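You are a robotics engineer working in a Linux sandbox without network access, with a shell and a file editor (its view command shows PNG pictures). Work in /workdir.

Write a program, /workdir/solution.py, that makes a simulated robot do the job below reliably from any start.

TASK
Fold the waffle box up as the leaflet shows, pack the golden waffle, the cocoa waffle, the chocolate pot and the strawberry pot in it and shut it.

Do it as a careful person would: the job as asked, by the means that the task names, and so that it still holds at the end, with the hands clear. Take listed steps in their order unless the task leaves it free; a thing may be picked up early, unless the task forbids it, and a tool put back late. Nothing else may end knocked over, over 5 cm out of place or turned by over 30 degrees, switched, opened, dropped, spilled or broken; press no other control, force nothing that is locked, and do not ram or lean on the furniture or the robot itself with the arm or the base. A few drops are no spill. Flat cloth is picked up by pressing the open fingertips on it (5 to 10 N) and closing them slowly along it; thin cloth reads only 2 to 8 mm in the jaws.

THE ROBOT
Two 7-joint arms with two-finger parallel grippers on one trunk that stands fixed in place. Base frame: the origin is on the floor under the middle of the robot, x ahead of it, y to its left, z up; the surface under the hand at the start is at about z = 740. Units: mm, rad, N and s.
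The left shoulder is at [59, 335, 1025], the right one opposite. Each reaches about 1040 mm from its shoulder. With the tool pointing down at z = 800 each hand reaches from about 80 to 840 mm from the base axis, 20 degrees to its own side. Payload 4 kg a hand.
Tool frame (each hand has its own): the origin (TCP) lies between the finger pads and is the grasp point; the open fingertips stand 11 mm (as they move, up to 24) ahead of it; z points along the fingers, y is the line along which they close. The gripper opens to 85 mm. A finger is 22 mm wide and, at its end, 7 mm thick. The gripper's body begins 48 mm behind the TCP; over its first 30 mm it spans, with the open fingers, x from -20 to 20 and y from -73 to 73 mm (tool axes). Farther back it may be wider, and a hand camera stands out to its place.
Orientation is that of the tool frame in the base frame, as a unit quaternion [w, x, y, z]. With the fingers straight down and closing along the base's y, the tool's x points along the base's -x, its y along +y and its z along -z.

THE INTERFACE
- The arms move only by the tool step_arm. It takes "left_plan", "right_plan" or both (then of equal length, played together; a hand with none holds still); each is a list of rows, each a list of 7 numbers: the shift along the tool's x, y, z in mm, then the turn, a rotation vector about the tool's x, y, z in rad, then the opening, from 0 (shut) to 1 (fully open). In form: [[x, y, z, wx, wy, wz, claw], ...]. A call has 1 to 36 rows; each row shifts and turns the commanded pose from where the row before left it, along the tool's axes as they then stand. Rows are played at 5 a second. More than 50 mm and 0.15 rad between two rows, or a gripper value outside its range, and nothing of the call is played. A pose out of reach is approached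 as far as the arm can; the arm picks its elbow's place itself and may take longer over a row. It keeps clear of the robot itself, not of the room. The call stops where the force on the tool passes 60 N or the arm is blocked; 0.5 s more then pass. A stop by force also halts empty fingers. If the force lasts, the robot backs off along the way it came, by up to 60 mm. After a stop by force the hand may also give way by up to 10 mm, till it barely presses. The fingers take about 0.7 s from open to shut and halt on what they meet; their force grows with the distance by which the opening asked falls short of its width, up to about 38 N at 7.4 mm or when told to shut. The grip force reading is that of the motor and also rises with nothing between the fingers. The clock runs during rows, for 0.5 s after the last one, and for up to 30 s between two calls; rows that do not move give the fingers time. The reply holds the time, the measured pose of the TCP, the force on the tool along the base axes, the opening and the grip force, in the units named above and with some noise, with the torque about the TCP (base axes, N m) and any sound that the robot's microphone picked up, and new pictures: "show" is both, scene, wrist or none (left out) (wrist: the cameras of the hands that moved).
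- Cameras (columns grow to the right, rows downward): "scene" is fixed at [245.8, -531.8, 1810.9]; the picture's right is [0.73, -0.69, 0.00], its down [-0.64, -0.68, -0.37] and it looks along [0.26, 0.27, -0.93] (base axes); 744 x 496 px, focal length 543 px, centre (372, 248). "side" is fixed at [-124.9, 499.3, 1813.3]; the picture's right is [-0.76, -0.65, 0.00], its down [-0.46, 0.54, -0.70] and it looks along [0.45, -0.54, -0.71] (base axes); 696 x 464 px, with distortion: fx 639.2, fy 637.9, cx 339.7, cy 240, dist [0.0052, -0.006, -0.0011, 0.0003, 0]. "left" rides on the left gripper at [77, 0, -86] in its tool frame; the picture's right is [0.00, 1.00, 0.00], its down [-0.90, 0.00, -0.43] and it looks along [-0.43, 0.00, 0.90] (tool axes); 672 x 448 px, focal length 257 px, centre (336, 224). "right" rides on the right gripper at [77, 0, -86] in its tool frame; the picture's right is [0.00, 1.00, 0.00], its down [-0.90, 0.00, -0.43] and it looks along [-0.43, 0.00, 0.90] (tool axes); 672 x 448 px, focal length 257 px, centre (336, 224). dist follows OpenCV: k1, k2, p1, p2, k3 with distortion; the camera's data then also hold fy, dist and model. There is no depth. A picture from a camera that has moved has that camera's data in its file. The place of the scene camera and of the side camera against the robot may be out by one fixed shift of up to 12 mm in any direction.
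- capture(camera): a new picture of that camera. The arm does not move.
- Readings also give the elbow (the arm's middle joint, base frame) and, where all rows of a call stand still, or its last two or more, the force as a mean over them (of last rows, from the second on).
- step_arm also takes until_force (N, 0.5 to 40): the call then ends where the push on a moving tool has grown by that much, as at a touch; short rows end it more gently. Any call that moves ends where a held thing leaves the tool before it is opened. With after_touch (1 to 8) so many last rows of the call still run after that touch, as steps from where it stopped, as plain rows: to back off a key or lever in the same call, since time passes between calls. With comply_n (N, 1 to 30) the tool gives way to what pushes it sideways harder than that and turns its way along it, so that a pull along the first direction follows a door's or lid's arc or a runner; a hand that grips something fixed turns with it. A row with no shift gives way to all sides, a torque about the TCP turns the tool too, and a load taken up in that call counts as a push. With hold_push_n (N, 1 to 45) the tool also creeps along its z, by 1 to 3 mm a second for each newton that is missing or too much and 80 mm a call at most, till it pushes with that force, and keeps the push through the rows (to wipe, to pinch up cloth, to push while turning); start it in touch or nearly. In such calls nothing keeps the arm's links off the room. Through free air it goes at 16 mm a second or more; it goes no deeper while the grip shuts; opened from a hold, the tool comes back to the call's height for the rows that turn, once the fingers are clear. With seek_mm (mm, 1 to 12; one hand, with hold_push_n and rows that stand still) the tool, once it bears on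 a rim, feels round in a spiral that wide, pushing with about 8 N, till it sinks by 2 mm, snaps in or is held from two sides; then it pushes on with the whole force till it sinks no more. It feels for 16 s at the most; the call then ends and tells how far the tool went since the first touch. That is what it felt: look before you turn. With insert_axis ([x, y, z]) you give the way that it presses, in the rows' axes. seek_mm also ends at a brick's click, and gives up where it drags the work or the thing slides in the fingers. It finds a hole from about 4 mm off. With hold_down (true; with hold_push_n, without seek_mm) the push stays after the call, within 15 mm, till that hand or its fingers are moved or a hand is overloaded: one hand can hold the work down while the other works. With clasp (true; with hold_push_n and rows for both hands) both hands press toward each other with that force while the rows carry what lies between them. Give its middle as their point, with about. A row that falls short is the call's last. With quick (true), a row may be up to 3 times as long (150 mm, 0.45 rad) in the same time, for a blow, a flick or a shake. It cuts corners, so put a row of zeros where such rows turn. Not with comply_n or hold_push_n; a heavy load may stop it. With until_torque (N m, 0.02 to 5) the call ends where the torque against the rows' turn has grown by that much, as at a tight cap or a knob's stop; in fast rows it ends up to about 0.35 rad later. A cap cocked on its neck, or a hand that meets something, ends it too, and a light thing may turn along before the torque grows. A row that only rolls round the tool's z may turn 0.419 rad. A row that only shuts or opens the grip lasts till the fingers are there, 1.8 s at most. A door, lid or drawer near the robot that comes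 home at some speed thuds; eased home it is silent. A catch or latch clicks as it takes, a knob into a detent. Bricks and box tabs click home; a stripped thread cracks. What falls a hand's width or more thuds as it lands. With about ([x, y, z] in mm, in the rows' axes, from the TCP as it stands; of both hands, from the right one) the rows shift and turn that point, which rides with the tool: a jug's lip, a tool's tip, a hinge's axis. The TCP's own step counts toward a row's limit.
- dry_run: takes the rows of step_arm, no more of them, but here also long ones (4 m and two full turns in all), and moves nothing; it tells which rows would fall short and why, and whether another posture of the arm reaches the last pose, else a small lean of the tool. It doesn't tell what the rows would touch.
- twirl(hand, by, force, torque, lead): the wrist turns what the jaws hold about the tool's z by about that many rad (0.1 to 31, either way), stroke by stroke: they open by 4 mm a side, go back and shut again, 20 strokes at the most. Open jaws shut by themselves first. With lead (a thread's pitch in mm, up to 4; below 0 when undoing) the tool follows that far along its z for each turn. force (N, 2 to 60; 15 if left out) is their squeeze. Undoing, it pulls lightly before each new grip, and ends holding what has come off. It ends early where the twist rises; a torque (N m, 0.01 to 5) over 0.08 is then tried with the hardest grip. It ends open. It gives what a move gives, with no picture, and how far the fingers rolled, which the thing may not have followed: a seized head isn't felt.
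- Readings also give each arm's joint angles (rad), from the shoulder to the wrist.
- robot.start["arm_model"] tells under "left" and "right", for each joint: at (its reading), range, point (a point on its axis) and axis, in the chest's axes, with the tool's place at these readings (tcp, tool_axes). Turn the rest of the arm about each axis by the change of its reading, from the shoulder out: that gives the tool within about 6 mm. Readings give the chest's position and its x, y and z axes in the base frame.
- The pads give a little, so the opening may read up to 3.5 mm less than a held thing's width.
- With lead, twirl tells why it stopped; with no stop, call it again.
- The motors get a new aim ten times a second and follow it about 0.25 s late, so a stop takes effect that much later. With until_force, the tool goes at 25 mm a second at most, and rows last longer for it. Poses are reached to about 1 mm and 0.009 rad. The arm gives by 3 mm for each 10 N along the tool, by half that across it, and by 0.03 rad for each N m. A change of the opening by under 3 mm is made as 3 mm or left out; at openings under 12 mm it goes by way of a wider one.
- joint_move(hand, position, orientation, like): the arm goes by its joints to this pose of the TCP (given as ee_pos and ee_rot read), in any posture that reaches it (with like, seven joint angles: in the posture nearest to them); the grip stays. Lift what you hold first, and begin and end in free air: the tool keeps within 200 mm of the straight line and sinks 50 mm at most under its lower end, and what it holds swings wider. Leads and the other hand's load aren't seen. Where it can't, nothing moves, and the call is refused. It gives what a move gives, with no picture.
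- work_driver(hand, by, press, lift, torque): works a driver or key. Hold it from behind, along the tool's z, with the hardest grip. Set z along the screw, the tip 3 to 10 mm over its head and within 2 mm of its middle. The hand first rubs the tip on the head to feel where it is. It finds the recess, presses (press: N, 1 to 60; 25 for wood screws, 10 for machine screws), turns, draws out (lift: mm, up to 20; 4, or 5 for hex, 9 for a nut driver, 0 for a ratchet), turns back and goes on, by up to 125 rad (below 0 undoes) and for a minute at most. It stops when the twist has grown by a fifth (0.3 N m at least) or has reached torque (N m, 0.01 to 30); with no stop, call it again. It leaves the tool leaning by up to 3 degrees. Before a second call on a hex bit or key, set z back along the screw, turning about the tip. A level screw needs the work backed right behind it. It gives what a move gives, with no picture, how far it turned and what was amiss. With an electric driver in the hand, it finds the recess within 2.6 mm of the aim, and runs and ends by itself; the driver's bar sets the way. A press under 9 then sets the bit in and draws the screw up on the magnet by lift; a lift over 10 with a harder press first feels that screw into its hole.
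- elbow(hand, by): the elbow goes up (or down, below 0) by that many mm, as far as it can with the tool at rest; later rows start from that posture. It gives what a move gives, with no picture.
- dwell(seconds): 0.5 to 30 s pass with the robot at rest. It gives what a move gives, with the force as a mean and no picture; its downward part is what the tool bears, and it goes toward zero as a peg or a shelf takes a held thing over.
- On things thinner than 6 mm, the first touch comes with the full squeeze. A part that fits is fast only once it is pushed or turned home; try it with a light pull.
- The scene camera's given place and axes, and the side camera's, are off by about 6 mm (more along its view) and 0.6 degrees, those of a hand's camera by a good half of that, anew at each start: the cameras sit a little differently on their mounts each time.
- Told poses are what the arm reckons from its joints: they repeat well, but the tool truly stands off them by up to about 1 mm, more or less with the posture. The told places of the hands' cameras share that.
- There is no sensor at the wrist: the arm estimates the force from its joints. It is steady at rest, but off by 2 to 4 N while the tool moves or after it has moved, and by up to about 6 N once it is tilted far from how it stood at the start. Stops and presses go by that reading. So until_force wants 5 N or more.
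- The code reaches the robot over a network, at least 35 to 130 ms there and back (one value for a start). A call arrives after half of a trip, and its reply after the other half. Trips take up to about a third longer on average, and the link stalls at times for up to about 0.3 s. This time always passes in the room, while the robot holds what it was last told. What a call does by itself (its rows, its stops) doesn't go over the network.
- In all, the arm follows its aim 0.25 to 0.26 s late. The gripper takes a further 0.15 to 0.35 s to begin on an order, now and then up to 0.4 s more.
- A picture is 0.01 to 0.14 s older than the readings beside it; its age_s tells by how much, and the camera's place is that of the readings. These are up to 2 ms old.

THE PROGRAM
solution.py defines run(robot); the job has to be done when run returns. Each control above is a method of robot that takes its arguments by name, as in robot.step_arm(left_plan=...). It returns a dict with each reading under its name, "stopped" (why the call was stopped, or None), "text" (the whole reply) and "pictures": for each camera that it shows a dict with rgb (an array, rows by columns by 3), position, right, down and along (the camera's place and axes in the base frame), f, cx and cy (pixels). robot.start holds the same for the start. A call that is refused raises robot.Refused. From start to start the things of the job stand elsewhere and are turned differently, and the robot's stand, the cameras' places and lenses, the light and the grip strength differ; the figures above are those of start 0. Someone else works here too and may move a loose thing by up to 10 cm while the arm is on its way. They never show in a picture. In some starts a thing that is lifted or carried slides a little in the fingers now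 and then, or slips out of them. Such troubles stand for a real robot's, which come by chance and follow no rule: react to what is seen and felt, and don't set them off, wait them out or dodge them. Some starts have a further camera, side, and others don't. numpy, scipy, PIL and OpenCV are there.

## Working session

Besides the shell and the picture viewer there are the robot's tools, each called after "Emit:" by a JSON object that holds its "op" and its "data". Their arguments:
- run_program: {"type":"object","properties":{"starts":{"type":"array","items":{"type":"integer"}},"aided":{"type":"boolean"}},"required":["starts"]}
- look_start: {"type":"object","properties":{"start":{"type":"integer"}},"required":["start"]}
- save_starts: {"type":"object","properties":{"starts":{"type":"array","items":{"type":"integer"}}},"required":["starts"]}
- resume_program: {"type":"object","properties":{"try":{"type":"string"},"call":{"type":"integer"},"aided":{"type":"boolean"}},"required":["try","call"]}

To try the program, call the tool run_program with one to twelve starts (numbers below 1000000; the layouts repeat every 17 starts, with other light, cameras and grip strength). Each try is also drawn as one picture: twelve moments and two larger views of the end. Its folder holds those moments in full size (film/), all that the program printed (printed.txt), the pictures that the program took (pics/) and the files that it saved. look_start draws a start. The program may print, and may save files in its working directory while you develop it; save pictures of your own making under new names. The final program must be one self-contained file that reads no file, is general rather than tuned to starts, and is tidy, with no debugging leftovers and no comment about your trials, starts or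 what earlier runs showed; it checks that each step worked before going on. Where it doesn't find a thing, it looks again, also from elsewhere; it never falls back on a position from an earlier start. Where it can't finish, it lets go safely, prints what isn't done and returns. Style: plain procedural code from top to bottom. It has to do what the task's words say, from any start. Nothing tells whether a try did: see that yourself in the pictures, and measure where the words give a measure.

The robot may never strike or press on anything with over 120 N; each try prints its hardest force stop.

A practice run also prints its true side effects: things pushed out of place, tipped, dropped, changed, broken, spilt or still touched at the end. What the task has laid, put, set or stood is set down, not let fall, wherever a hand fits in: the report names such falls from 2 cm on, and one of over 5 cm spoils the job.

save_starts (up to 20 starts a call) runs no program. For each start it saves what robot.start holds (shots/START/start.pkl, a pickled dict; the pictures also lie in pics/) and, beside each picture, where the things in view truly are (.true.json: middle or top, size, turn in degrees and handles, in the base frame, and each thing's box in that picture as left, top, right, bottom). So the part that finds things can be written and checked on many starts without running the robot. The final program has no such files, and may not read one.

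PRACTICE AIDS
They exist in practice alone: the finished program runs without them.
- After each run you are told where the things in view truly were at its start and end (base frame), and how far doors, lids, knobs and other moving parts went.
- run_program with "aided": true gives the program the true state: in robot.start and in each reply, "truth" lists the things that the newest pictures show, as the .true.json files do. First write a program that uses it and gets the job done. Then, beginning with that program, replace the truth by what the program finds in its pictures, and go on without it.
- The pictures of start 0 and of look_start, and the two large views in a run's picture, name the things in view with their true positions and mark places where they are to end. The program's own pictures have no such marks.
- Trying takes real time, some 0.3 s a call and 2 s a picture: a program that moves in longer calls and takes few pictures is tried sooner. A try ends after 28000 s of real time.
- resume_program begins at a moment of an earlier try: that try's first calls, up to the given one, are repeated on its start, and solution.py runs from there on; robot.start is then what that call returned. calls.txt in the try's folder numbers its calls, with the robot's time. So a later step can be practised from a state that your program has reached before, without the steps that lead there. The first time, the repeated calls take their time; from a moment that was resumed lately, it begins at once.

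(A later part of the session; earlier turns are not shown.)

Emit:
{"op": "run_program", "data": {"starts": [102,107,112,103,109,110], "aided": true}}

```text
start 102: the program ran to its end; ended at 630 s after 269 calls; force stops 0; side effects: none; picture: runs/061_start102/film.png
truly, at the start (base frame, mm): waffle box middle [505.0, -321.0, 741.0], turned -176.0 degrees; golden waffle middle [567.0, 50.0, 754.0], turned -96.0 degrees; waffle box inside top [505.0, -322.0, 742.0], turned -176.0 degrees; cocoa waffle middle [481.0, 67.0, 754.0], turned -105.0 degrees; chocolate pot middle [405.0, 125.0, 755.0], turned -101.0 degrees; strawberry pot middle [389.0, 42.0, 755.0], turned -101.0 degrees; order tray middle [483.0, 66.0, 746.0], turned -101.0 degrees; waffle box right side middle [390.0, -330.0, 741.0], turned to -0.0 degrees (shut 90.0, open 0.0); waffle box front wall middle [496.0, -202.0, 741.0], turned to -0.0 degrees (shut 90.0, open 0.0); waffle box right front ear middle [381.0, -211.0, 741.0], turned to -0.0 degrees (shut 90.0, open 0.0); waffle box wall top middle [493.0, -173.0, 741.0], turned to -0.0 degrees (shut 90.0, open 0.0); waffle box inner wall middle [491.0, -144.0, 741.0], turned to -0.0 degrees (shut 90.0, open 0.0); waffle box back wall middle [514.0, -440.0, 741.0], turned to -0.0 degrees (shut 90.0, open 0.0); waffle box left side middle [620.0, -312.0, 741.0], turned to -0.0 degrees (shut 90.0, open 0.0); waffle box right back ear middle [399.0, -448.0, 741.0], turned to 0.0 degrees (shut 90.0, open 0.0); waffle box left front ear middle [610.0, -193.0, 741.0], turned to -0.0 degrees (shut 90.0, open 0.0)
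truly, at the end (base frame, mm): waffle box middle [414.0, -175.0, 741.0], turned -177.0 degrees; golden waffle middle [392.0, -214.0, 752.0], turned 1.0 degrees; waffle box inside top [414.0, -176.0, 742.0], turned -177.0 degrees; cocoa waffle middle [389.0, -143.0, 752.0], turned 3.0 degrees; chocolate pot middle [465.0, -203.0, 753.0], turned -53.0 degrees; strawberry pot middle [460.0, -138.0, 753.0], turned -53.0 degrees; order tray middle [485.0, 74.0, 746.0], turned -103.0 degrees; waffle box wall top middle [409.0, -85.0, 795.0], turned to 83.9 degrees (shut 90.0, open 0.0); waffle box front wall middle [409.0, -83.0, 768.0], turned to 89.5 degrees (shut 90.0, open 0.0); waffle box inner wall middle [410.0, -88.0, 769.0], turned to 95.3 degrees (shut 90.0, open 0.0); waffle box left front ear middle [469.0, -82.0, 768.0], turned to 89.6 degrees (shut 90.0, open 0.0); waffle box lid flap middle [410.0, -91.0, 766.0], turned to 87.9 degrees (shut 90.0, open 0.0); waffle box back wall middle [419.0, -267.0, 768.0], turned to 89.7 degrees (shut 90.0, open 0.0); waffle box right front ear middle [350.0, -88.0, 768.0], turned to 89.6 degrees (shut 90.0, open 0.0); waffle box right back ear middle [359.0, -268.0, 768.0], turned to 89.6 degrees (shut 90.0, open 0.0); waffle box left back ear middle [478.0, -262.0, 768.0], turned to 89.6 degrees (shut 90.0, open 0.0)
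truly, parts that move: waffle box right side turns from 90 (shut) to 0 (open) degrees: -0 at the start, -0 to 141.8 on the way, 89.4 at the end; waffle box front wall turns from 90 (shut) to 0 (open) degrees: -0 at the start, -0.1 to 90.5 on the way, 89.5 at the end; waffle box right front ear turns from 90 (shut) to 0 (open) degrees: -0 at the start, -8.3 to 149.2 on the way, 89.6 at the end; waffle box wall top turns from 90 (shut) to 0 (open) degrees: -0 at the start, -0.5 to 87.1 on the way, 83.9 at the end; waffle box inner wall turns from 90 (shut) to 0 (open) degrees: -0 at the start, -0 to 156.3 on the way, 95.3 at the end; waffle box back wall turns from 90 (shut) to 0 (open) degrees: -0 at the start, -0.2 to 90.4 on the way, 89.7 at the end; waffle box left side turns from 90 (shut) to 0 (open) degrees: -0 at the start, -0 to 142.7 on the way, 89.4 at the end; waffle box right back ear turns from 90 (shut) to 0 (open) degrees: 0 at the start, -8.3 to 147.7 on the way, 89.6 at the end
Trouble: the lid does not stay shut.

start 107: the program ran to its end; ended at 553 s after 243 calls; force stops 0; side effects: none; picture: runs/061_start107/film.png
truly, at the start (base frame, mm): waffle box middle [410.0, -227.0, 741.0], turned 172.0 degrees; golden waffle middle [526.0, 143.0, 754.0], turned -91.0 degrees; waffle box inside top [410.0, -228.0, 742.0], turned 172.0 degrees; cocoa waffle middle [438.0, 152.0, 754.0], turned -100.0 degrees; chocolate pot middle [358.0, 202.0, 755.0], turned -96.0 degrees; strawberry pot middle [349.0, 119.0, 755.0], turned -96.0 degrees; waffle box left front ear middle [541.0, -125.0, 741.0], turned to -0.0 degrees (shut 90.0, open 0.0); waffle box left side middle [525.0, -243.0, 741.0], turned to -0.0 degrees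 (shut 90.0, open 0.0); waffle box front wall middle [427.0, -109.0, 741.0], turned to -0.0 degrees (shut 90.0, open 0.0); waffle box wall top middle [431.0, -80.0, 741.0], turned to -0.0 degrees (shut 90.0, open 0.0); waffle box inner wall middle [435.0, -51.0, 741.0], turned to -0.0 degrees (shut 90.0, open 0.0); order tray middle [441.0, 152.0, 746.0], turned -96.0 degrees; waffle box left back ear middle [508.0, -361.0, 741.0], turned to 0.0 degrees (shut 90.0, open 0.0); waffle box right front ear middle [313.0, -93.0, 741.0], turned to -0.0 degrees (shut 90.0, open 0.0); waffle box back wall middle [394.0, -345.0, 741.0], turned to -0.0 degrees (shut 90.0, open 0.0); waffle box right side middle [296.0, -211.0, 741.0], turned to -0.0 degrees (shut 90.0, open 0.0)
truly, at the end (base frame, mm): waffle box middle [375.0, -201.0, 741.0], turned 180.0 degrees; golden waffle middle [349.0, -242.0, 752.0], turned -1.0 degrees; waffle box inside top [375.0, -203.0, 742.0], turned 180.0 degrees; cocoa waffle middle [350.0, -171.0, 752.0], turned 0.0 degrees; chocolate pot middle [423.0, -236.0, 753.0], turned -52.0 degrees; strawberry pot middle [422.0, -170.0, 753.0], turned -52.0 degrees; order tray middle [441.0, 152.0, 746.0], turned -96.0 degrees; waffle box wall top middle [375.0, -111.0, 795.0], turned to 85.5 degrees (shut 90.0, open 0.0); waffle box front wall middle [375.0, -109.0, 768.0], turned to 89.5 degrees (shut 90.0, open 0.0); waffle box inner wall middle [375.0, -114.0, 769.0], turned to 93.7 degrees (shut 90.0, open 0.0); waffle box right front ear middle [316.0, -111.0, 768.0], turned to 89.6 degrees (shut 90.0, open 0.0); waffle box lid flap middle [375.0, -117.0, 766.0], turned to 88.3 degrees (shut 90.0, open 0.0); waffle box left front ear middle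 [435.0, -112.0, 768.0], turned to 89.6 degrees (shut 90.0, open 0.0); waffle box back wall middle [374.0, -293.0, 768.0], turned to 90.0 degrees (shut 90.0, open 0.0); waffle box right back ear middle [314.0, -291.0, 768.0], turned to 89.6 degrees (shut 90.0, open 0.0); waffle box left back ear middle [434.0, -292.0, 768.0], turned to 89.6 degrees (shut 90.0, open 0.0)
truly, parts that move: waffle box left front ear turns from 90 (shut) to 0 (open) degrees: -0 at the start, -9.4 to 146.3 on the way, 89.6 at the end; waffle box left side turns from 90 (shut) to 0 (open) degrees: -0 at the start, -0 to 142.4 on the way, 89.4 at the end; waffle box front wall turns from 90 (shut) to 0 (open) degrees: -0 at the start, -0 to 90.6 on the way, 89.5 at the end; waffle box wall top turns from 90 (shut) to 0 (open) degrees: -0 at the start, -0.4 to 87.3 on the way, 85.5 at the end; waffle box inner wall turns from 90 (shut) to 0 (open) degrees: -0 at the start, -0 to 156.3 on the way, 93.7 at the end; waffle box left back ear turns from 90 (shut) to 0 (open) degrees: 0 at the start, -9.4 to 148.8 on the way, 89.6 at the end; waffle box right front ear turns from 90 (shut) to 0 (open) degrees: -0 at the start, -9.6 to 147.3 on the way, 89.6 at the end; waffle box back wall turns from 90 (shut) to 0 (open) degrees: -0 at the start, -0.2 to 90.4 on the way, 90 at the end

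start 112: the program ran to its end; ended at 566 s after 245 calls; force stops 0; side effects: none; picture: runs/061_start112/film.png
truly, at the start (base frame, mm): waffle box middle [480.0, -144.0, 741.0], turned 156.0 degrees; golden waffle middle [580.0, 197.0, 754.0], turned -96.0 degrees; waffle box inside top [480.0, -145.0, 742.0], turned 156.0 degrees; cocoa waffle middle [493.0, 213.0, 754.0], turned -105.0 degrees; chocolate pot middle [418.0, 270.0, 755.0], turned -101.0 degrees; strawberry pot middle [402.0, 188.0, 755.0], turned -101.0 degrees; waffle box front wall middle [529.0, -35.0, 741.0], turned to -0.0 degrees (shut 90.0, open 0.0); waffle box left side middle [586.0, -191.0, 741.0], turned to -0.0 degrees (shut 90.0, open 0.0); waffle box wall top middle [541.0, -8.0, 741.0], turned to -0.0 degrees (shut 90.0, open 0.0); waffle box left front ear middle [634.0, -82.0, 741.0], turned to -0.0 degrees (shut 90.0, open 0.0); waffle box inner wall middle [552.0, 19.0, 741.0], turned to -0.0 degrees (shut 90.0, open 0.0); waffle box right side middle [375.0, -97.0, 741.0], turned to -0.0 degrees (shut 90.0, open 0.0); waffle box right front ear middle [423.0, 12.0, 741.0], turned to -0.0 degrees (shut 90.0, open 0.0); waffle box back wall middle [432.0, -253.0, 741.0], turned to -0.0 degrees (shut 90.0, open 0.0); waffle box left back ear middle [538.0, -299.0, 741.0], turned to 0.0 degrees (shut 90.0, open 0.0); waffle box right back ear middle [327.0, -205.0, 741.0], turned to 0.0 degrees (shut 90.0, open 0.0)
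truly, at the end (base frame, mm): waffle box middle [465.0, -114.0, 741.0], turned 173.0 degrees; golden waffle middle [437.0, -156.0, 752.0], turned -7.0 degrees; waffle box inside top [465.0, -115.0, 742.0], turned 173.0 degrees; cocoa waffle middle [445.0, -82.0, 752.0], turned -7.0 degrees; chocolate pot middle [509.0, -153.0, 753.0], turned -64.0 degrees; strawberry pot middle [518.0, -89.0, 753.0], turned -64.0 degrees; order tray middle [496.0, 213.0, 746.0], turned -101.0 degrees; waffle box wall top middle [476.0, -25.0, 795.0], turned to 83.5 degrees (shut 90.0, open 0.0); waffle box front wall middle [477.0, -22.0, 768.0], turned to 89.5 degrees (shut 90.0, open 0.0); waffle box inner wall middle [476.0, -27.0, 769.0], turned to 95.7 degrees (shut 90.0, open 0.0); waffle box lid flap middle [476.0, -30.0, 766.0], turned to 88.3 degrees (shut 90.0, open 0.0); waffle box left front ear middle [535.0, -32.0, 768.0], turned to 89.6 degrees (shut 90.0, open 0.0); waffle box back wall middle [454.0, -205.0, 768.0], turned to 90.0 degrees (shut 90.0, open 0.0); waffle box left back ear middle [514.0, -211.0, 768.0], turned to 89.6 degrees (shut 90.0, open 0.0); waffle box right back ear middle [395.0, -196.0, 768.0], turned to 89.6 degrees (shut 90.0, open 0.0); waffle box lid middle [465.0, -117.0, 792.0], turned to 92.0 degrees (shut 90.0, open 0.0)
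truly, parts that move: waffle box front wall turns from 90 (shut) to 0 (open) degrees: -0 at the start, -0.1 to 90.5 on the way, 89.5 at the end; waffle box left side turns from 90 (shut) to 0 (open) degrees: -0 at the start, -0 to 142.5 on the way, 89.4 at the end; waffle box wall top turns from 90 (shut) to 0 (open) degrees: -0 at the start, -0 to 87.6 on the way, 83.5 at the end; waffle box left front ear turns from 90 (shut) to 0 (open) degrees: -0 at the start, -9.6 to 147.2 on the way, 89.6 at the end; waffle box inner wall turns from 90 (shut) to 0 (open) degrees: -0 at the start, -0 to 156.2 on the way, 95.7 at the end; waffle box right side turns from 90 (shut) to 0 (open) degrees: -0 at the start, -0 to 143.5 on the way, 89.4 at the end; waffle box right front ear turns from 90 (shut) to 0 (open) degrees: -0 at the start, -11.6 to 148.9 on the way, 89.6 at the end; waffle box back wall turns from 90 (shut) to 0 (open) degrees: -0 at the start, -0.3 to 90.4 on the way, 90 at the end

start 103: the program ran to its end; ended at 552 s after 239 calls; force stops 0; side effects: none; picture: runs/061_start103/film.png
truly, at the start (base frame, mm): waffle box middle [495.0, -201.0, 741.0], turned 173.0 degrees; golden waffle middle [567.0, 167.0, 754.0], turned -80.0 degrees; waffle box inside top [495.0, -202.0, 742.0], turned 173.0 degrees; cocoa waffle middle [480.0, 160.0, 754.0], turned -89.0 degrees; chocolate pot middle [391.0, 195.0, 755.0], turned -85.0 degrees; strawberry pot middle [398.0, 111.0, 755.0], turned -85.0 degrees; order tray middle [483.0, 160.0, 746.0], turned -85.0 degrees; waffle box right side middle [381.0, -186.0, 741.0], turned to -0.0 degrees (shut 90.0, open 0.0); waffle box right front ear middle [396.0, -68.0, 741.0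], turned to -0.0 degrees (shut 90.0, open 0.0); waffle box front wall middle [510.0, -82.0, 741.0], turned to -0.0 degrees (shut 90.0, open 0.0); waffle box wall top middle [514.0, -53.0, 741.0], turned to -0.0 degrees (shut 90.0, open 0.0); waffle box inner wall middle [517.0, -25.0, 741.0], turned to -0.0 degrees (shut 90.0, open 0.0); waffle box right back ear middle [366.0, -304.0, 741.0], turned to 0.0 degrees (shut 90.0, open 0.0); waffle box left front ear middle [624.0, -97.0, 741.0], turned to -0.0 degrees (shut 90.0, open 0.0); waffle box left side middle [610.0, -215.0, 741.0], turned to -0.0 degrees (shut 90.0, open 0.0); waffle box back wall middle [480.0, -319.0, 741.0], turned to -0.0 degrees (shut 90.0, open 0.0)
truly, at the end (base frame, mm): waffle box middle [459.0, -137.0, 741.0], turned 180.0 degrees; golden waffle middle [436.0, -179.0, 752.0], turned -1.0 degrees; waffle box inside top [459.0, -138.0, 742.0], turned 180.0 degrees; cocoa waffle middle [436.0, -106.0, 752.0], turned -1.0 degrees; chocolate pot middle [510.0, -169.0, 753.0], turned -41.0 degrees; strawberry pot middle [511.0, -105.0, 753.0], turned -41.0 degrees; order tray middle [483.0, 160.0, 746.0], turned -85.0 degrees; waffle box wall top middle [460.0, -47.0, 795.0], turned to 79.8 degrees (shut 90.0, open 0.0); waffle box front wall middle [460.0, -45.0, 768.0], turned to 89.6 degrees (shut 90.0, open 0.0); waffle box inner wall middle [460.0, -50.0, 769.0], turned to 99.3 degrees (shut 90.0, open 0.0); waffle box right front ear middle [400.0, -47.0, 768.0], turned to 89.6 degrees (shut 90.0, open 0.0); waffle box lid flap middle [460.0, -52.0, 766.0], turned to 88.3 degrees (shut 90.0, open 0.0); waffle box left front ear middle [519.0, -47.0, 768.0], turned to 89.6 degrees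 (shut 90.0, open 0.0); waffle box back wall middle [459.0, -229.0, 768.0], turned to 90.0 degrees (shut 90.0, open 0.0); waffle box right back ear middle [399.0, -226.0, 768.0], turned to 89.6 degrees (shut 90.0, open 0.0); waffle box left back ear middle [519.0, -227.0, 768.0], turned to 89.6 degrees (shut 90.0, open 0.0)
truly, parts that move: waffle box right side turns from 90 (shut) to 0 (open) degrees: -0 at the start, -0 to 143.2 on the way, 89.4 at the end; waffle box right front ear turns from 90 (shut) to 0 (open) degrees: -0 at the start, -11.1 to 145.7 on the way, 89.6 at the end; waffle box front wall turns from 90 (shut) to 0 (open) degrees: -0 at the start, -0.1 to 90.5 on the way, 89.6 at the end; waffle box wall top turns from 90 (shut) to 0 (open) degrees: -0 at the start, -0.3 to 87.9 on the way, 79.8 at the end; waffle box inner wall turns from 90 (shut) to 0 (open) degrees: -0 at the start, -0 to 156.3 on the way, 99.3 at the end; waffle box right back ear turns from 90 (shut) to 0 (open) degrees: 0 at the start, -11 to 144.9 on the way, 89.6 at the end; waffle box left front ear turns from 90 (shut) to 0 (open) degrees: -0 at the start, -9.2 to 147.4 on the way, 89.6 at the end; waffle box left side turns from 90 (shut) to 0 (open) degrees: -0 at the start, -0 to 142.3 on the way, 89.4 at the end

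start 109: the program ran to its end; ended at 595 s after 253 calls; force stops 0; side effects: none; picture: runs/061_start109/film.png
truly, at the start (base frame, mm): waffle box middle [487.0, -275.0, 741.0], turned -176.0 degrees; golden waffle middle [613.0, 112.0, 754.0], turned -85.0 degrees; waffle box inside top [487.0, -276.0, 742.0], turned -176.0 degrees; cocoa waffle middle [525.0, 112.0, 754.0], turned -94.0 degrees; chocolate pot middle [440.0, 154.0, 755.0], turned -90.0 degrees; strawberry pot middle [440.0, 70.0, 755.0], turned -90.0 degrees; order tray middle [528.0, 112.0, 746.0], turned -90.0 degrees; waffle box right front ear middle [363.0, -165.0, 741.0], turned to -0.0 degrees (shut 90.0, open 0.0); waffle box front wall middle [478.0, -156.0, 741.0], turned to -0.0 degrees (shut 90.0, open 0.0); waffle box wall top middle [475.0, -126.0, 741.0], turned to -0.0 degrees (shut 90.0, open 0.0); waffle box right side middle [372.0, -284.0, 741.0], turned to -0.0 degrees (shut 90.0, open 0.0); waffle box inner wall middle [473.0, -98.0, 741.0], turned to 0.0 degrees (shut 90.0, open 0.0); waffle box left front ear middle [593.0, -147.0, 741.0], turned to -0.0 degrees (shut 90.0, open 0.0); waffle box left side middle [602.0, -265.0, 741.0], turned to -0.0 degrees (shut 90.0, open 0.0); waffle box right back ear middle [381.0, -402.0, 741.0], turned to 0.0 degrees (shut 90.0, open 0.0); waffle box back wall middle [496.0, -393.0, 741.0], turned to -0.0 degrees (shut 90.0, open 0.0)
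truly, at the end (base frame, mm): waffle box middle [451.0, -152.0, 741.0], turned -177.0 degrees; golden waffle middle [428.0, -194.0, 752.0], turned 3.0 degrees; waffle box inside top [451.0, -153.0, 742.0], turned -177.0 degrees; cocoa waffle middle [425.0, -123.0, 752.0], turned 3.0 degrees; chocolate pot middle [501.0, -185.0, 753.0], turned -42.0 degrees; strawberry pot middle [498.0, -118.0, 753.0], turned -35.0 degrees; waffle box left lid wing middle [535.0, -148.0, 770.0], turned to 91.7 degrees (shut 90.0, open 0.0); waffle box lid middle [451.0, -156.0, 792.0], turned to 92.2 degrees (shut 90.0, open 0.0); waffle box left side middle [539.0, -148.0, 768.0], turned to 89.4 degrees (shut 90.0, open 0.0); waffle box wall top middle [446.0, -62.0, 795.0], turned to 83.6 degrees (shut 90.0, open 0.0); waffle box left back ear middle [515.0, -239.0, 768.0], turned to 89.6 degrees (shut 90.0, open 0.0); waffle box left front ear middle [505.0, -59.0, 768.0], turned to 89.6 degrees (shut 90.0, open 0.0); waffle box inner wall middle [446.0, -65.0, 769.0], turned to 95.6 degrees (shut 90.0, open 0.0); waffle box back wall middle [455.0, -244.0, 768.0], turned to 89.8 degrees (shut 90.0, open 0.0); waffle box lid flap middle [446.0, -68.0, 766.0], turned to 88.0 degrees (shut 90.0, open 0.0); waffle box front wall middle [446.0, -60.0, 768.0], turned to 89.5 degrees (shut 90.0, open 0.0)
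truly, parts that move: waffle box right front ear turns from 90 (shut) to 0 (open) degrees: -0 at the start, -9.9 to 147.1 on the way, 89.6 at the end; waffle box front wall turns from 90 (shut) to 0 (open) degrees: -0 at the start, -0.1 to 90.5 on the way, 89.5 at the end; waffle box wall top turns from 90 (shut) to 0 (open) degrees: -0 at the start, -0.4 to 87 on the way, 83.6 at the end; waffle box right side turns from 90 (shut) to 0 (open) degrees: -0 at the start, -0 to 142.6 on the way, 89.4 at the end; waffle box inner wall turns from 90 (shut) to 0 (open) degrees: 0 at the start, 0 to 156.3 on the way, 95.6 at the end; waffle box left front ear turns from 90 (shut) to 0 (open) degrees: -0 at the start, -10.9 to 145.1 on the way, 89.6 at the end; waffle box left side turns from 90 (shut) to 0 (open) degrees: -0 at the start, -0 to 143.1 on the way, 89.4 at the end; waffle box right back ear turns from 90 (shut) to 0 (open) degrees: 0 at the start, -9.8 to 146.4 on the way, 89.6 at the end
Trouble: the lid does not stay shut.
Trouble: the lid does not stay shut.
Not done: shutting the lid.

start 110: the program ran to its end; ended at 569 s after 248 calls; force stops 0; side effects: none; picture: runs/061_start110/film.png
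truly, at the start (base frame, mm): waffle box middle [544.0, -212.0, 741.0], turned 164.0 degrees; golden waffle middle [627.0, 180.0, 754.0], turned -77.0 degrees; waffle box inside top [543.0, -213.0, 742.0], turned 164.0 degrees; cocoa waffle middle [540.0, 168.0, 754.0], turned -86.0 degrees; chocolate pot middle [450.0, 198.0, 755.0], turned -82.0 degrees; strawberry pot middle [461.0, 115.0, 755.0], turned -82.0 degrees; waffle box back wall middle [511.0, -326.0, 741.0], turned to -0.0 degrees (shut 90.0, open 0.0); waffle box right back ear middle [401.0, -295.0, 741.0], turned to 0.0 degrees (shut 90.0, open 0.0); waffle box left back ear middle [623.0, -357.0, 741.0], turned to 0.0 degrees (shut 90.0, open 0.0); waffle box right side middle [432.0, -180.0, 741.0], turned to -0.0 degrees (shut 90.0, open 0.0); waffle box left side middle [655.0, -243.0, 741.0], turned to -0.0 degrees (shut 90.0, open 0.0); waffle box lid middle [480.0, -438.0, 741.0], turned to 0.0 degrees (shut 90.0, open 0.0); waffle box front wall middle [576.0, -97.0, 741.0], turned to -0.0 degrees (shut 90.0, open 0.0); waffle box right lid wing middle [376.0, -412.0, 741.0], turned to 0.0 degrees (shut 90.0, open 0.0); waffle box left lid wing middle [582.0, -470.0, 741.0], turned to 0.0 degrees (shut 90.0, open 0.0); waffle box wall top middle [584.0, -69.0, 741.0], turned to -0.0 degrees (shut 90.0, open 0.0)
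truly, at the end (base frame, mm): waffle box middle [478.0, -119.0, 741.0], turned 179.0 degrees; golden waffle middle [454.0, -159.0, 752.0], turned -1.0 degrees; waffle box inside top [478.0, -120.0, 742.0], turned 179.0 degrees; cocoa waffle middle [456.0, -87.0, 752.0], turned -1.0 degrees; chocolate pot middle [528.0, -151.0, 753.0], turned -38.0 degrees; strawberry pot middle [530.0, -88.0, 753.0], turned -38.0 degrees; order tray middle [543.0, 168.0, 746.0], turned -82.0 degrees; waffle box wall top middle [479.0, -29.0, 795.0], turned to 86.1 degrees (shut 90.0, open 0.0); waffle box right front ear middle [420.0, -29.0, 768.0], turned to 89.6 degrees (shut 90.0, open 0.0); waffle box front wall middle [479.0, -27.0, 768.0], turned to 89.5 degrees (shut 90.0, open 0.0); waffle box inner wall middle [479.0, -32.0, 769.0], turned to 93.2 degrees (shut 90.0, open 0.0); waffle box lid flap middle [479.0, -35.0, 766.0], turned to 88.3 degrees (shut 90.0, open 0.0); waffle box back wall middle [477.0, -211.0, 768.0], turned to 90.0 degrees (shut 90.0, open 0.0); waffle box right back ear middle [417.0, -208.0, 768.0], turned to 89.6 degrees (shut 90.0, open 0.0); waffle box left front ear middle [539.0, -30.0, 768.0], turned to 89.6 degrees (shut 90.0, open 0.0); waffle box left back ear middle [537.0, -210.0, 768.0], turned to 89.6 degrees (shut 90.0, open 0.0)
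truly, parts that move: waffle box back wall turns from 90 (shut) to 0 (open) degrees: -0 at the start, -0.2 to 90.4 on the way, 90 at the end; waffle box right back ear turns from 90 (shut) to 0 (open) degrees: 0 at the start, -12.3 to 146.2 on the way, 89.6 at the end; waffle box left back ear turns from 90 (shut) to 0 (open) degrees: 0 at the start, -8.7 to 147.7 on the way, 89.6 at the end; waffle box right side turns from 90 (shut) to 0 (open) degrees: -0 at the start, -0 to 143.8 on the way, 89.1 at the end; waffle box left side turns from 90 (shut) to 0 (open) degrees: -0 at the start, -0 to 142 on the way, 89.4 at the end; waffle box lid turns from 90 (shut) to 0 (open) degrees: 0 at the start, -0.3 to 92 on the way, 92 at the end; waffle box front wall turns from 90 (shut) to 0 (open) degrees: -0 at the start, -0.1 to 90.5 on the way, 89.5 at the end; waffle box right lid wing turns from 90 (shut) to 0 (open) degrees: 0 at the start, 0 to 157.5 on the way, 92.3 at the end
```

```bash
cd /workdir && ls && cat b && wc -l src/*.py && cat src/p1.py
```

```text
__pycache__
b
dev
frames.pkl
kin.py
last
lg
lp
mk
needs.py
pics
runs
shots
sm
solution.py
src
src_057
start0
t1.py
t2.py
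t3.py
t4.py
t5.py
t6.py
t7.py
t8.py
tools.py
v
vt.py
x1.py
#!/usr/bin/env python3
"""./b [t|v|f] [-r TRY STEP] [-o 'dict'] [-x extra.py]"""
import sys,pickle,base64,glob,os,py_compile
os.chdir('/workdir');a=sys.argv[1:]
fs={'t':['p1','p2t','p3','dbg'],'v':['p1','p2','p3','dbg'],'f':['p1','p2','p3']}[a[0]]
s=''.join(open(f'src/{f}.py').read() for f in fs)
if '-x' in a: s+=open(a[a.index('-x')+1]).read()
if '-o' in a: s+='\nOPT='+a[a.index('-o')+1]+'\n'
if '-r' in a:
    i=a.index('-r');d=glob.glob(f'runs/{a[i+1]}*')[0];f=open(d+'/state.pkl','rb')
    while True:
        st=pickle.load(f)
        if str(st['tag'])==a[i+2]: break
    print(d,'resume at call',st['D']['n'])
    s=s.replace('RESUME=None','RESUME='+repr(base64.b64encode(pickle.dumps(st)).decode()))
open('solution.py','w').write(s);py_compile.compile('solution.py',doraise=True)
   90 src/dbg.py
  310 src/p1.py
  357 src/p2.py
   35 src/p2t.py
  434 src/p3.py
 1226 total
"""Fold a waffle box from its flat blank, pack two waffles and two pots in it and shut it.

Lengths are in mm and angles in degrees. The box frame has its origin on the table under the
middle of the box's floor; v points to the front wall and u to the side away from the robot.
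Directions along the table are compass angles in that frame (0 is +u, 90 is +v).
A pose of a hand is (TCP position, tool axes, gap between the pads).
"""
import re

import cv2
import numpy as np
from scipy.optimize import least_squares
from scipy.spatial.transform import Rotation

HANDS = ('left', 'right')
SIDE = {'left': 1, 'right': -1}
OTHER = {'left': 'right', 'right': 'left'}
X, Y, Z = np.eye(3)
SHOULDER = {hand: np.array([59.0, 335.0 * SIDE[hand], 1025.0]) for hand in HANDS}
DOWN = np.diag([-1.0, 1.0, -1.0])
TABLE = 740.0
CARD = 1.4
OPEN = 85.0
MAP_CELL = 4
FLOOR_U, FLOOR_V = 88.4, 92.0
LID_U, LID_LENGTH, WALL = 85.3, 177.0, 54.0
SIGN = {'far': 1, 'near': -1}
TRAY = 4.0

# Each piece of food: its width, the gap that grips it, the fingertips' height over its foot, its place.
FOOD = {'golden waffle': dict(width=53, grip=46.5, height=8, place=(-26.5, -34)),
        'cocoa waffle': dict(width=55, grip=48.5, height=8, place=(-26.5, 30)),
        'chocolate pot': dict(width=48, grip=44, height=10, place=(49.5, -34)),
        'strawberry pot': dict(width=48, grip=44, height=10, place=(49.5, 30))}

# What steps need of the box's place: spots (u, v, free distance) and wrists in reach (hand, u, v, height).
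LID_SPOTS = [(131, -205, 5), (131, -300, 5), (70, -369, 5)]
SIDE_NEEDS = {'far': ([(141, 0, 28)], [('right', 150, -85, 320), ('left', 0, 217, 290)]),
              'near': ([(-141, 0, 24)], [('left', -150, 85, 320), ('right', 40, -212, 295), ('right', -90, 0, 350)])}
FRONT_NEEDS = ([(141, 0, 28), (-141, 0, 24), (125, -135, 40), (0, 205, 30), (-85, 205, 8), (85, 205, 8), *LID_SPOTS],
               [*SIDE_NEEDS['far'][1], *SIDE_NEEDS['near'][1], ('right', -122, -195, 340), ('left', 122, 200, 410)])
LID_NEEDS = ([(131, -255, 30), (-131, -255, 24), (0, -369, 26), (0, 130, 15), (-88, 92, 10), (88, 92, 10), *LID_SPOTS],
             [('right', -145, -340, 320), ('right', 145, -340, 390), ('left', -36, 2, 265), ('left', 50, -34, 410)])

S = {}  # what the program knows: readings, aims of the hands, place and shape of the box


class Trouble(Exception):
    """A move or a step did not go as it should."""


# ---------------------------------------------------------------- geometry

def vec(*values):
    return np.array(values, float)


def cos_sin(angle):
    return np.cos(np.radians(angle)), np.sin(np.radians(angle))


def compass(angle):
    return vec(*cos_sin(angle), 0)


def turn(axis, angle):
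    return Rotation.from_rotvec(axis / np.linalg.norm(axis) * np.radians(angle)).as_matrix()


def box_axes():
    return turn(Z, S['box'][2])


def to_world(points, box=None):
    x, y, yaw = S['box'] if box is None else box
    return np.asarray(points, float) @ turn(Z, yaw).T + vec(x, y, TABLE)


def to_box(points):
    return (np.asarray(points, float) - to_world((0, 0, 0))) @ box_axes()


def attitude(yaw, lean=0, toward=90):
    """Tool axes: fingers down and turned by yaw, then the wrist leans toward a compass angle."""
    return box_axes() @ turn(np.cross(Z, compass(toward)), lean) @ turn(Z, yaw) @ DOWN


def tip_depth(gap):
    """How far the fingertips stand ahead of the TCP."""
    return np.sqrt(57.5 ** 2 - (gap / 2 - 5.7) ** 2) - 32.8


def tips_at(point, axes, gap=0.0, x=0.0, y=0.0):
    """The pose that puts the spot (x, y) of the fingers' end on a point of the box frame."""
    return to_world(point) - axes @ vec(x, y, tip_depth(gap)), axes, gap


def raised(pose, by):
    return pose[0] + by * Z, pose[1], pose[2]


def with_gap(pose, gap):
    return pose[0], pose[1], gap


def ramp(pose_of, keys, rows):
    """Poses for values that run through the keys, with so many rows from each key to the next."""
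    return [pose_of(*(vec(*a) + (vec(*b) - vec(*a)) * k / n))
            for a, b, n in zip(keys, keys[1:], rows) for k in range(1, n + 1)]


# ---------------------------------------------------------------- the arms

def measured(hand):
    reply = S['reply']
    w, x, y, z = reply[hand + '_ee_rot']
    return vec(*reply[hand + '_ee_pos']), Rotation.from_quat([x, y, z, w]).as_matrix()


def jaw_width(hand):
    return S['reply'][hand + '_gripper_width']


def forward(hand, joints):
    """TCP, tool axes, and a point on and the direction of each joint's axis."""
    model = S['model'][hand]
    axes, shift, points, directions = np.eye(3), vec(*S['reply']['chest position']), [], []
    for axis, point, angle in zip(vec(*model['axis']), vec(*model['point']), joints - vec(*model['at'])):
        points.append(axes @ point + shift)
        directions.append(axes @ axis)
        step = Rotation.from_rotvec(axis * angle).as_matrix()
        shift, axes = axes @ (point - step @ point) + shift, axes @ step
    return axes @ model['tcp'] + shift, axes @ vec(*model['tool_axes']).T, vec(*points), vec(*directions)


def shoulder_to_wrist(hand, pose):
    return pose[0] - 310 * pose[1][:, 2] - SHOULDER[hand]


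def tilt_and_yaw(hand, pose):
    """Split the tool's axes into a tilt and a yaw that lies in the range of the last joint."""
    axes = pose[1]
    normal = np.cross(-Z, axes[:, 2])
    size = np.linalg.norm(normal)
    tilt = normal / size * np.arctan2(size, -axes[2, 2]) if size > 1e-9 else np.zeros(3)
    level = Rotation.from_rotvec(-tilt).as_matrix() @ axes
    arm = shoulder_to_wrist(hand, pose)
    lowest = np.degrees(np.arctan2(arm[1], arm[0])) - 10 * SIDE[hand]
    return tilt, (np.degrees(np.arctan2(-level[1, 0], -level[0, 0])) - lowest) % 360 + lowest


def posture(hand, pose):
    """Joint angles for a pose, with the elbow up."""
    arm, side = shoulder_to_wrist(hand, pose), SIDE[hand]
    bearing = np.degrees(np.arctan2(arm[1], arm[0]))
    joints = np.radians([-side * bearing - 14, 35, -20, 90, 0, 60,
                         side * (180 - tilt_and_yaw(hand, pose)[1] + bearing)])
    for _ in range(60):
        place, axes, points, directions = forward(hand, joints)
        miss = np.r_[pose[0] - place, 300 * Rotation.from_matrix(pose[1] @ axes.T).as_rotvec()]
        if np.linalg.norm(miss) < 0.5:
            break
        jacobian = np.c_[np.cross(directions, place - points), 300 * directions].T
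        jacobian[:, 2] = 0
        step = jacobian.T @ np.linalg.solve(jacobian @ jacobian.T + 200 * np.eye(6), miss)
        joints = joints + step * min(1, 0.3 / np.abs(step).max())
    return joints


def pressing(hand, pose, force):
    """The aim at which the springy arm, stopped at this pose, pushes with up to a force (box frame)."""
    place, _, points, directions = forward(hand, posture(hand, pose))
    jacobian = np.cross(directions, place - points)
    along = pose[1][:, 2]
    give = 0.16 * np.eye(3) + 0.14 * np.outer(along, along)
    give += jacobian.T @ np.diag([1e-6] * 4 + [1.67e-6] * 3) @ jacobian
    beyond = give @ box_axes() @ vec(*force)
    return pose[0] + beyond * min(1, 31 / np.linalg.norm(beyond)), pose[1], pose[2]


def route(hand, poses, step=40):
    """One pose a row, from the hand's present aim through the given poses."""
    rows, last = [], S['aim'][hand]
    for pose in poses:
        (tilt0, yaw0), (tilt1, yaw1) = tilt_and_yaw(hand, last), tilt_and_yaw(hand, pose)
        angle = np.linalg.norm(tilt1 - tilt0) + np.radians(abs(yaw1 - yaw0))
        count = max(1, int(np.ceil(max(np.linalg.norm(pose[0] - last[0]) / step, angle / 0.14) - 1e-6)))
        for part in np.arange(1, count + 1) / count:
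            tilt = Rotation.from_rotvec(tilt0 + (tilt1 - tilt0) * part).as_matrix()
            rows.append((last[0] + (pose[0] - last[0]) * part,
                         tilt @ turn(Z, yaw0 + (yaw1 - yaw0) * part) @ DOWN, pose[2]))
        last = pose
    return rows


def take(reply):
    S['reply'] = reply
    S['clicks'] += sum(line.count('click') for line in reply['text'].split('\n') if line.startswith('heard'))
    return reply


def play(hand, rows, **options):
    """Play the rows; gives the last reply. Goes on where card merely slid out from the fingers."""
    while True:
        part, rows = rows[:36], rows[36:]
        plan, last = [], S['aim'][hand]
        for pose in part:
            twist = Rotation.from_matrix(last[1].T @ pose[1]).as_rotvec()
            plan.append([float(x) for x in (*(last[1].T @ (pose[0] - last[0])), *twist, pose[2] / OPEN)])
            last = pose
        reply = take(S['robot'].step_arm(**{hand + '_plan': plan}, **options))
        S['aim'][hand] = last
        stopped = reply['stopped']
        if stopped:
            played = re.search(r'row (\d+)', stopped)
            row = min(int(played[1]), len(part)) - 1 if played else 0
            S['aim'][hand] = part[row]
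            for each in HANDS:
                S['aim'][each] = (*measured(each), S['aim'][each][2])
            if 'left the tool' in stopped:
                if S['carrying']:
                    S['carrying'] = False
                    raise Trouble('the food slipped from the fingers')
                rows = route(hand, part[row:] + rows)
            elif 'until_force' in options:
                return reply
            else:
                raise Trouble(stopped)
        elif 'out of reach' in reply['text']:
            S['aim'][hand] = (*measured(hand), last[2])
            raise Trouble('a pose is out of reach for the %s hand' % hand)
        if not rows:
            return reply


def move(hand, *poses, step=40, **options):
    return play(hand, route(hand, poses, step), **options)


def wait(seconds):
    take(S['robot'].dwell(seconds=seconds))


def swing_to(hand, pose):
    """Go to a pose by the joints, ending with the elbow up."""
    x, y, z, w = (float(q) for q in Rotation.from_matrix(pose[1]).as_quat())
    take(S['robot'].joint_move(hand=hand, position=[float(p) for p in pose[0]], orientation=[w, x, y, z],
                               like=[float(q) for q in posture(hand, pose)]))
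    S['aim'][hand] = (pose[0], pose[1], S['aim'][hand][2])


def travel(hand, pose, height=130, settle=0):
    """Go to a pose without the fingertips passing under the given height on the way."""
    path = []
    for end in (S['aim'][hand], pose):
        short = height - (end[0][2] + tip_depth(end[2]) * end[1][2, 2] - TABLE)
        if short > 1:
            path.append(raised(end, short))
    move(hand, *path, *[pose] * (1 + settle))


def within_reach(hand, pose):
    """The pose, shifted along the table if need be to where the arm is neither stretched nor cramped."""
    arm = shoulder_to_wrist(hand, pose)
    wanted = np.sqrt(max(np.clip(np.linalg.norm(arm), 290, 690) ** 2 - arm[2] ** 2, 250 ** 2))
    return pose[0] + vec(*arm[:2], 0) * (wanted / np.linalg.norm(arm[:2]) - 1), pose[1], pose[2]


def park(hand, height=130):
    x, y, _ = S['box']
    place = vec(min(x, 440), y + 330 * SIDE[hand], TABLE + 270)
    travel(hand, within_reach(hand, (place, turn(Z, 180) @ DOWN, OPEN)), height)


def hold_down(hand, u, v, lean, toward, force):
    """Pin the card to the table with the shut fingertips."""
    axes = attitude(180, lean, toward)
    spot = tips_at((u, v, CARD + 7 * abs(axes[2, 1]) + 11 * abs(axes[2, 0])), axes)
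    travel(hand, raised(spot, 20))
    move(hand, raised(spot, 4), spot)
    S['hold'] = (hand, spot, force)
    brace()


def brace(along_u=0, along_v=0):
    """Press with the holding hand, leaning a little against the other hand's next push."""
    hand, spot, force = S['hold']
    aim = pressing(hand, spot, (along_u, along_v, -force))
    move(hand, aim, aim, step=5)


def release():
    if S['hold']:
        hand, spot, _ = S['hold']
        S['hold'] = None
        move(hand, spot, raised(spot, 10), raised(spot, 110))



def withdraw(hand):
    """Let go of whatever the hand has and lift it clear, as far as that can be done."""
    try:
        if S['hold'] and S['hold'][0] == hand:
            release()
        place, axes, gap = S['aim'][hand]
        pose = place, axes, min(gap + 10, OPEN)
        S['carrying'] = False
        move(hand, *[pose] * 3, raised(pose, max(0, TABLE + 150 - place[2])))
    except (Trouble, S['robot'].Refused) as trouble:
        print('The %s hand is not clear: %s.' % (hand, trouble))
```

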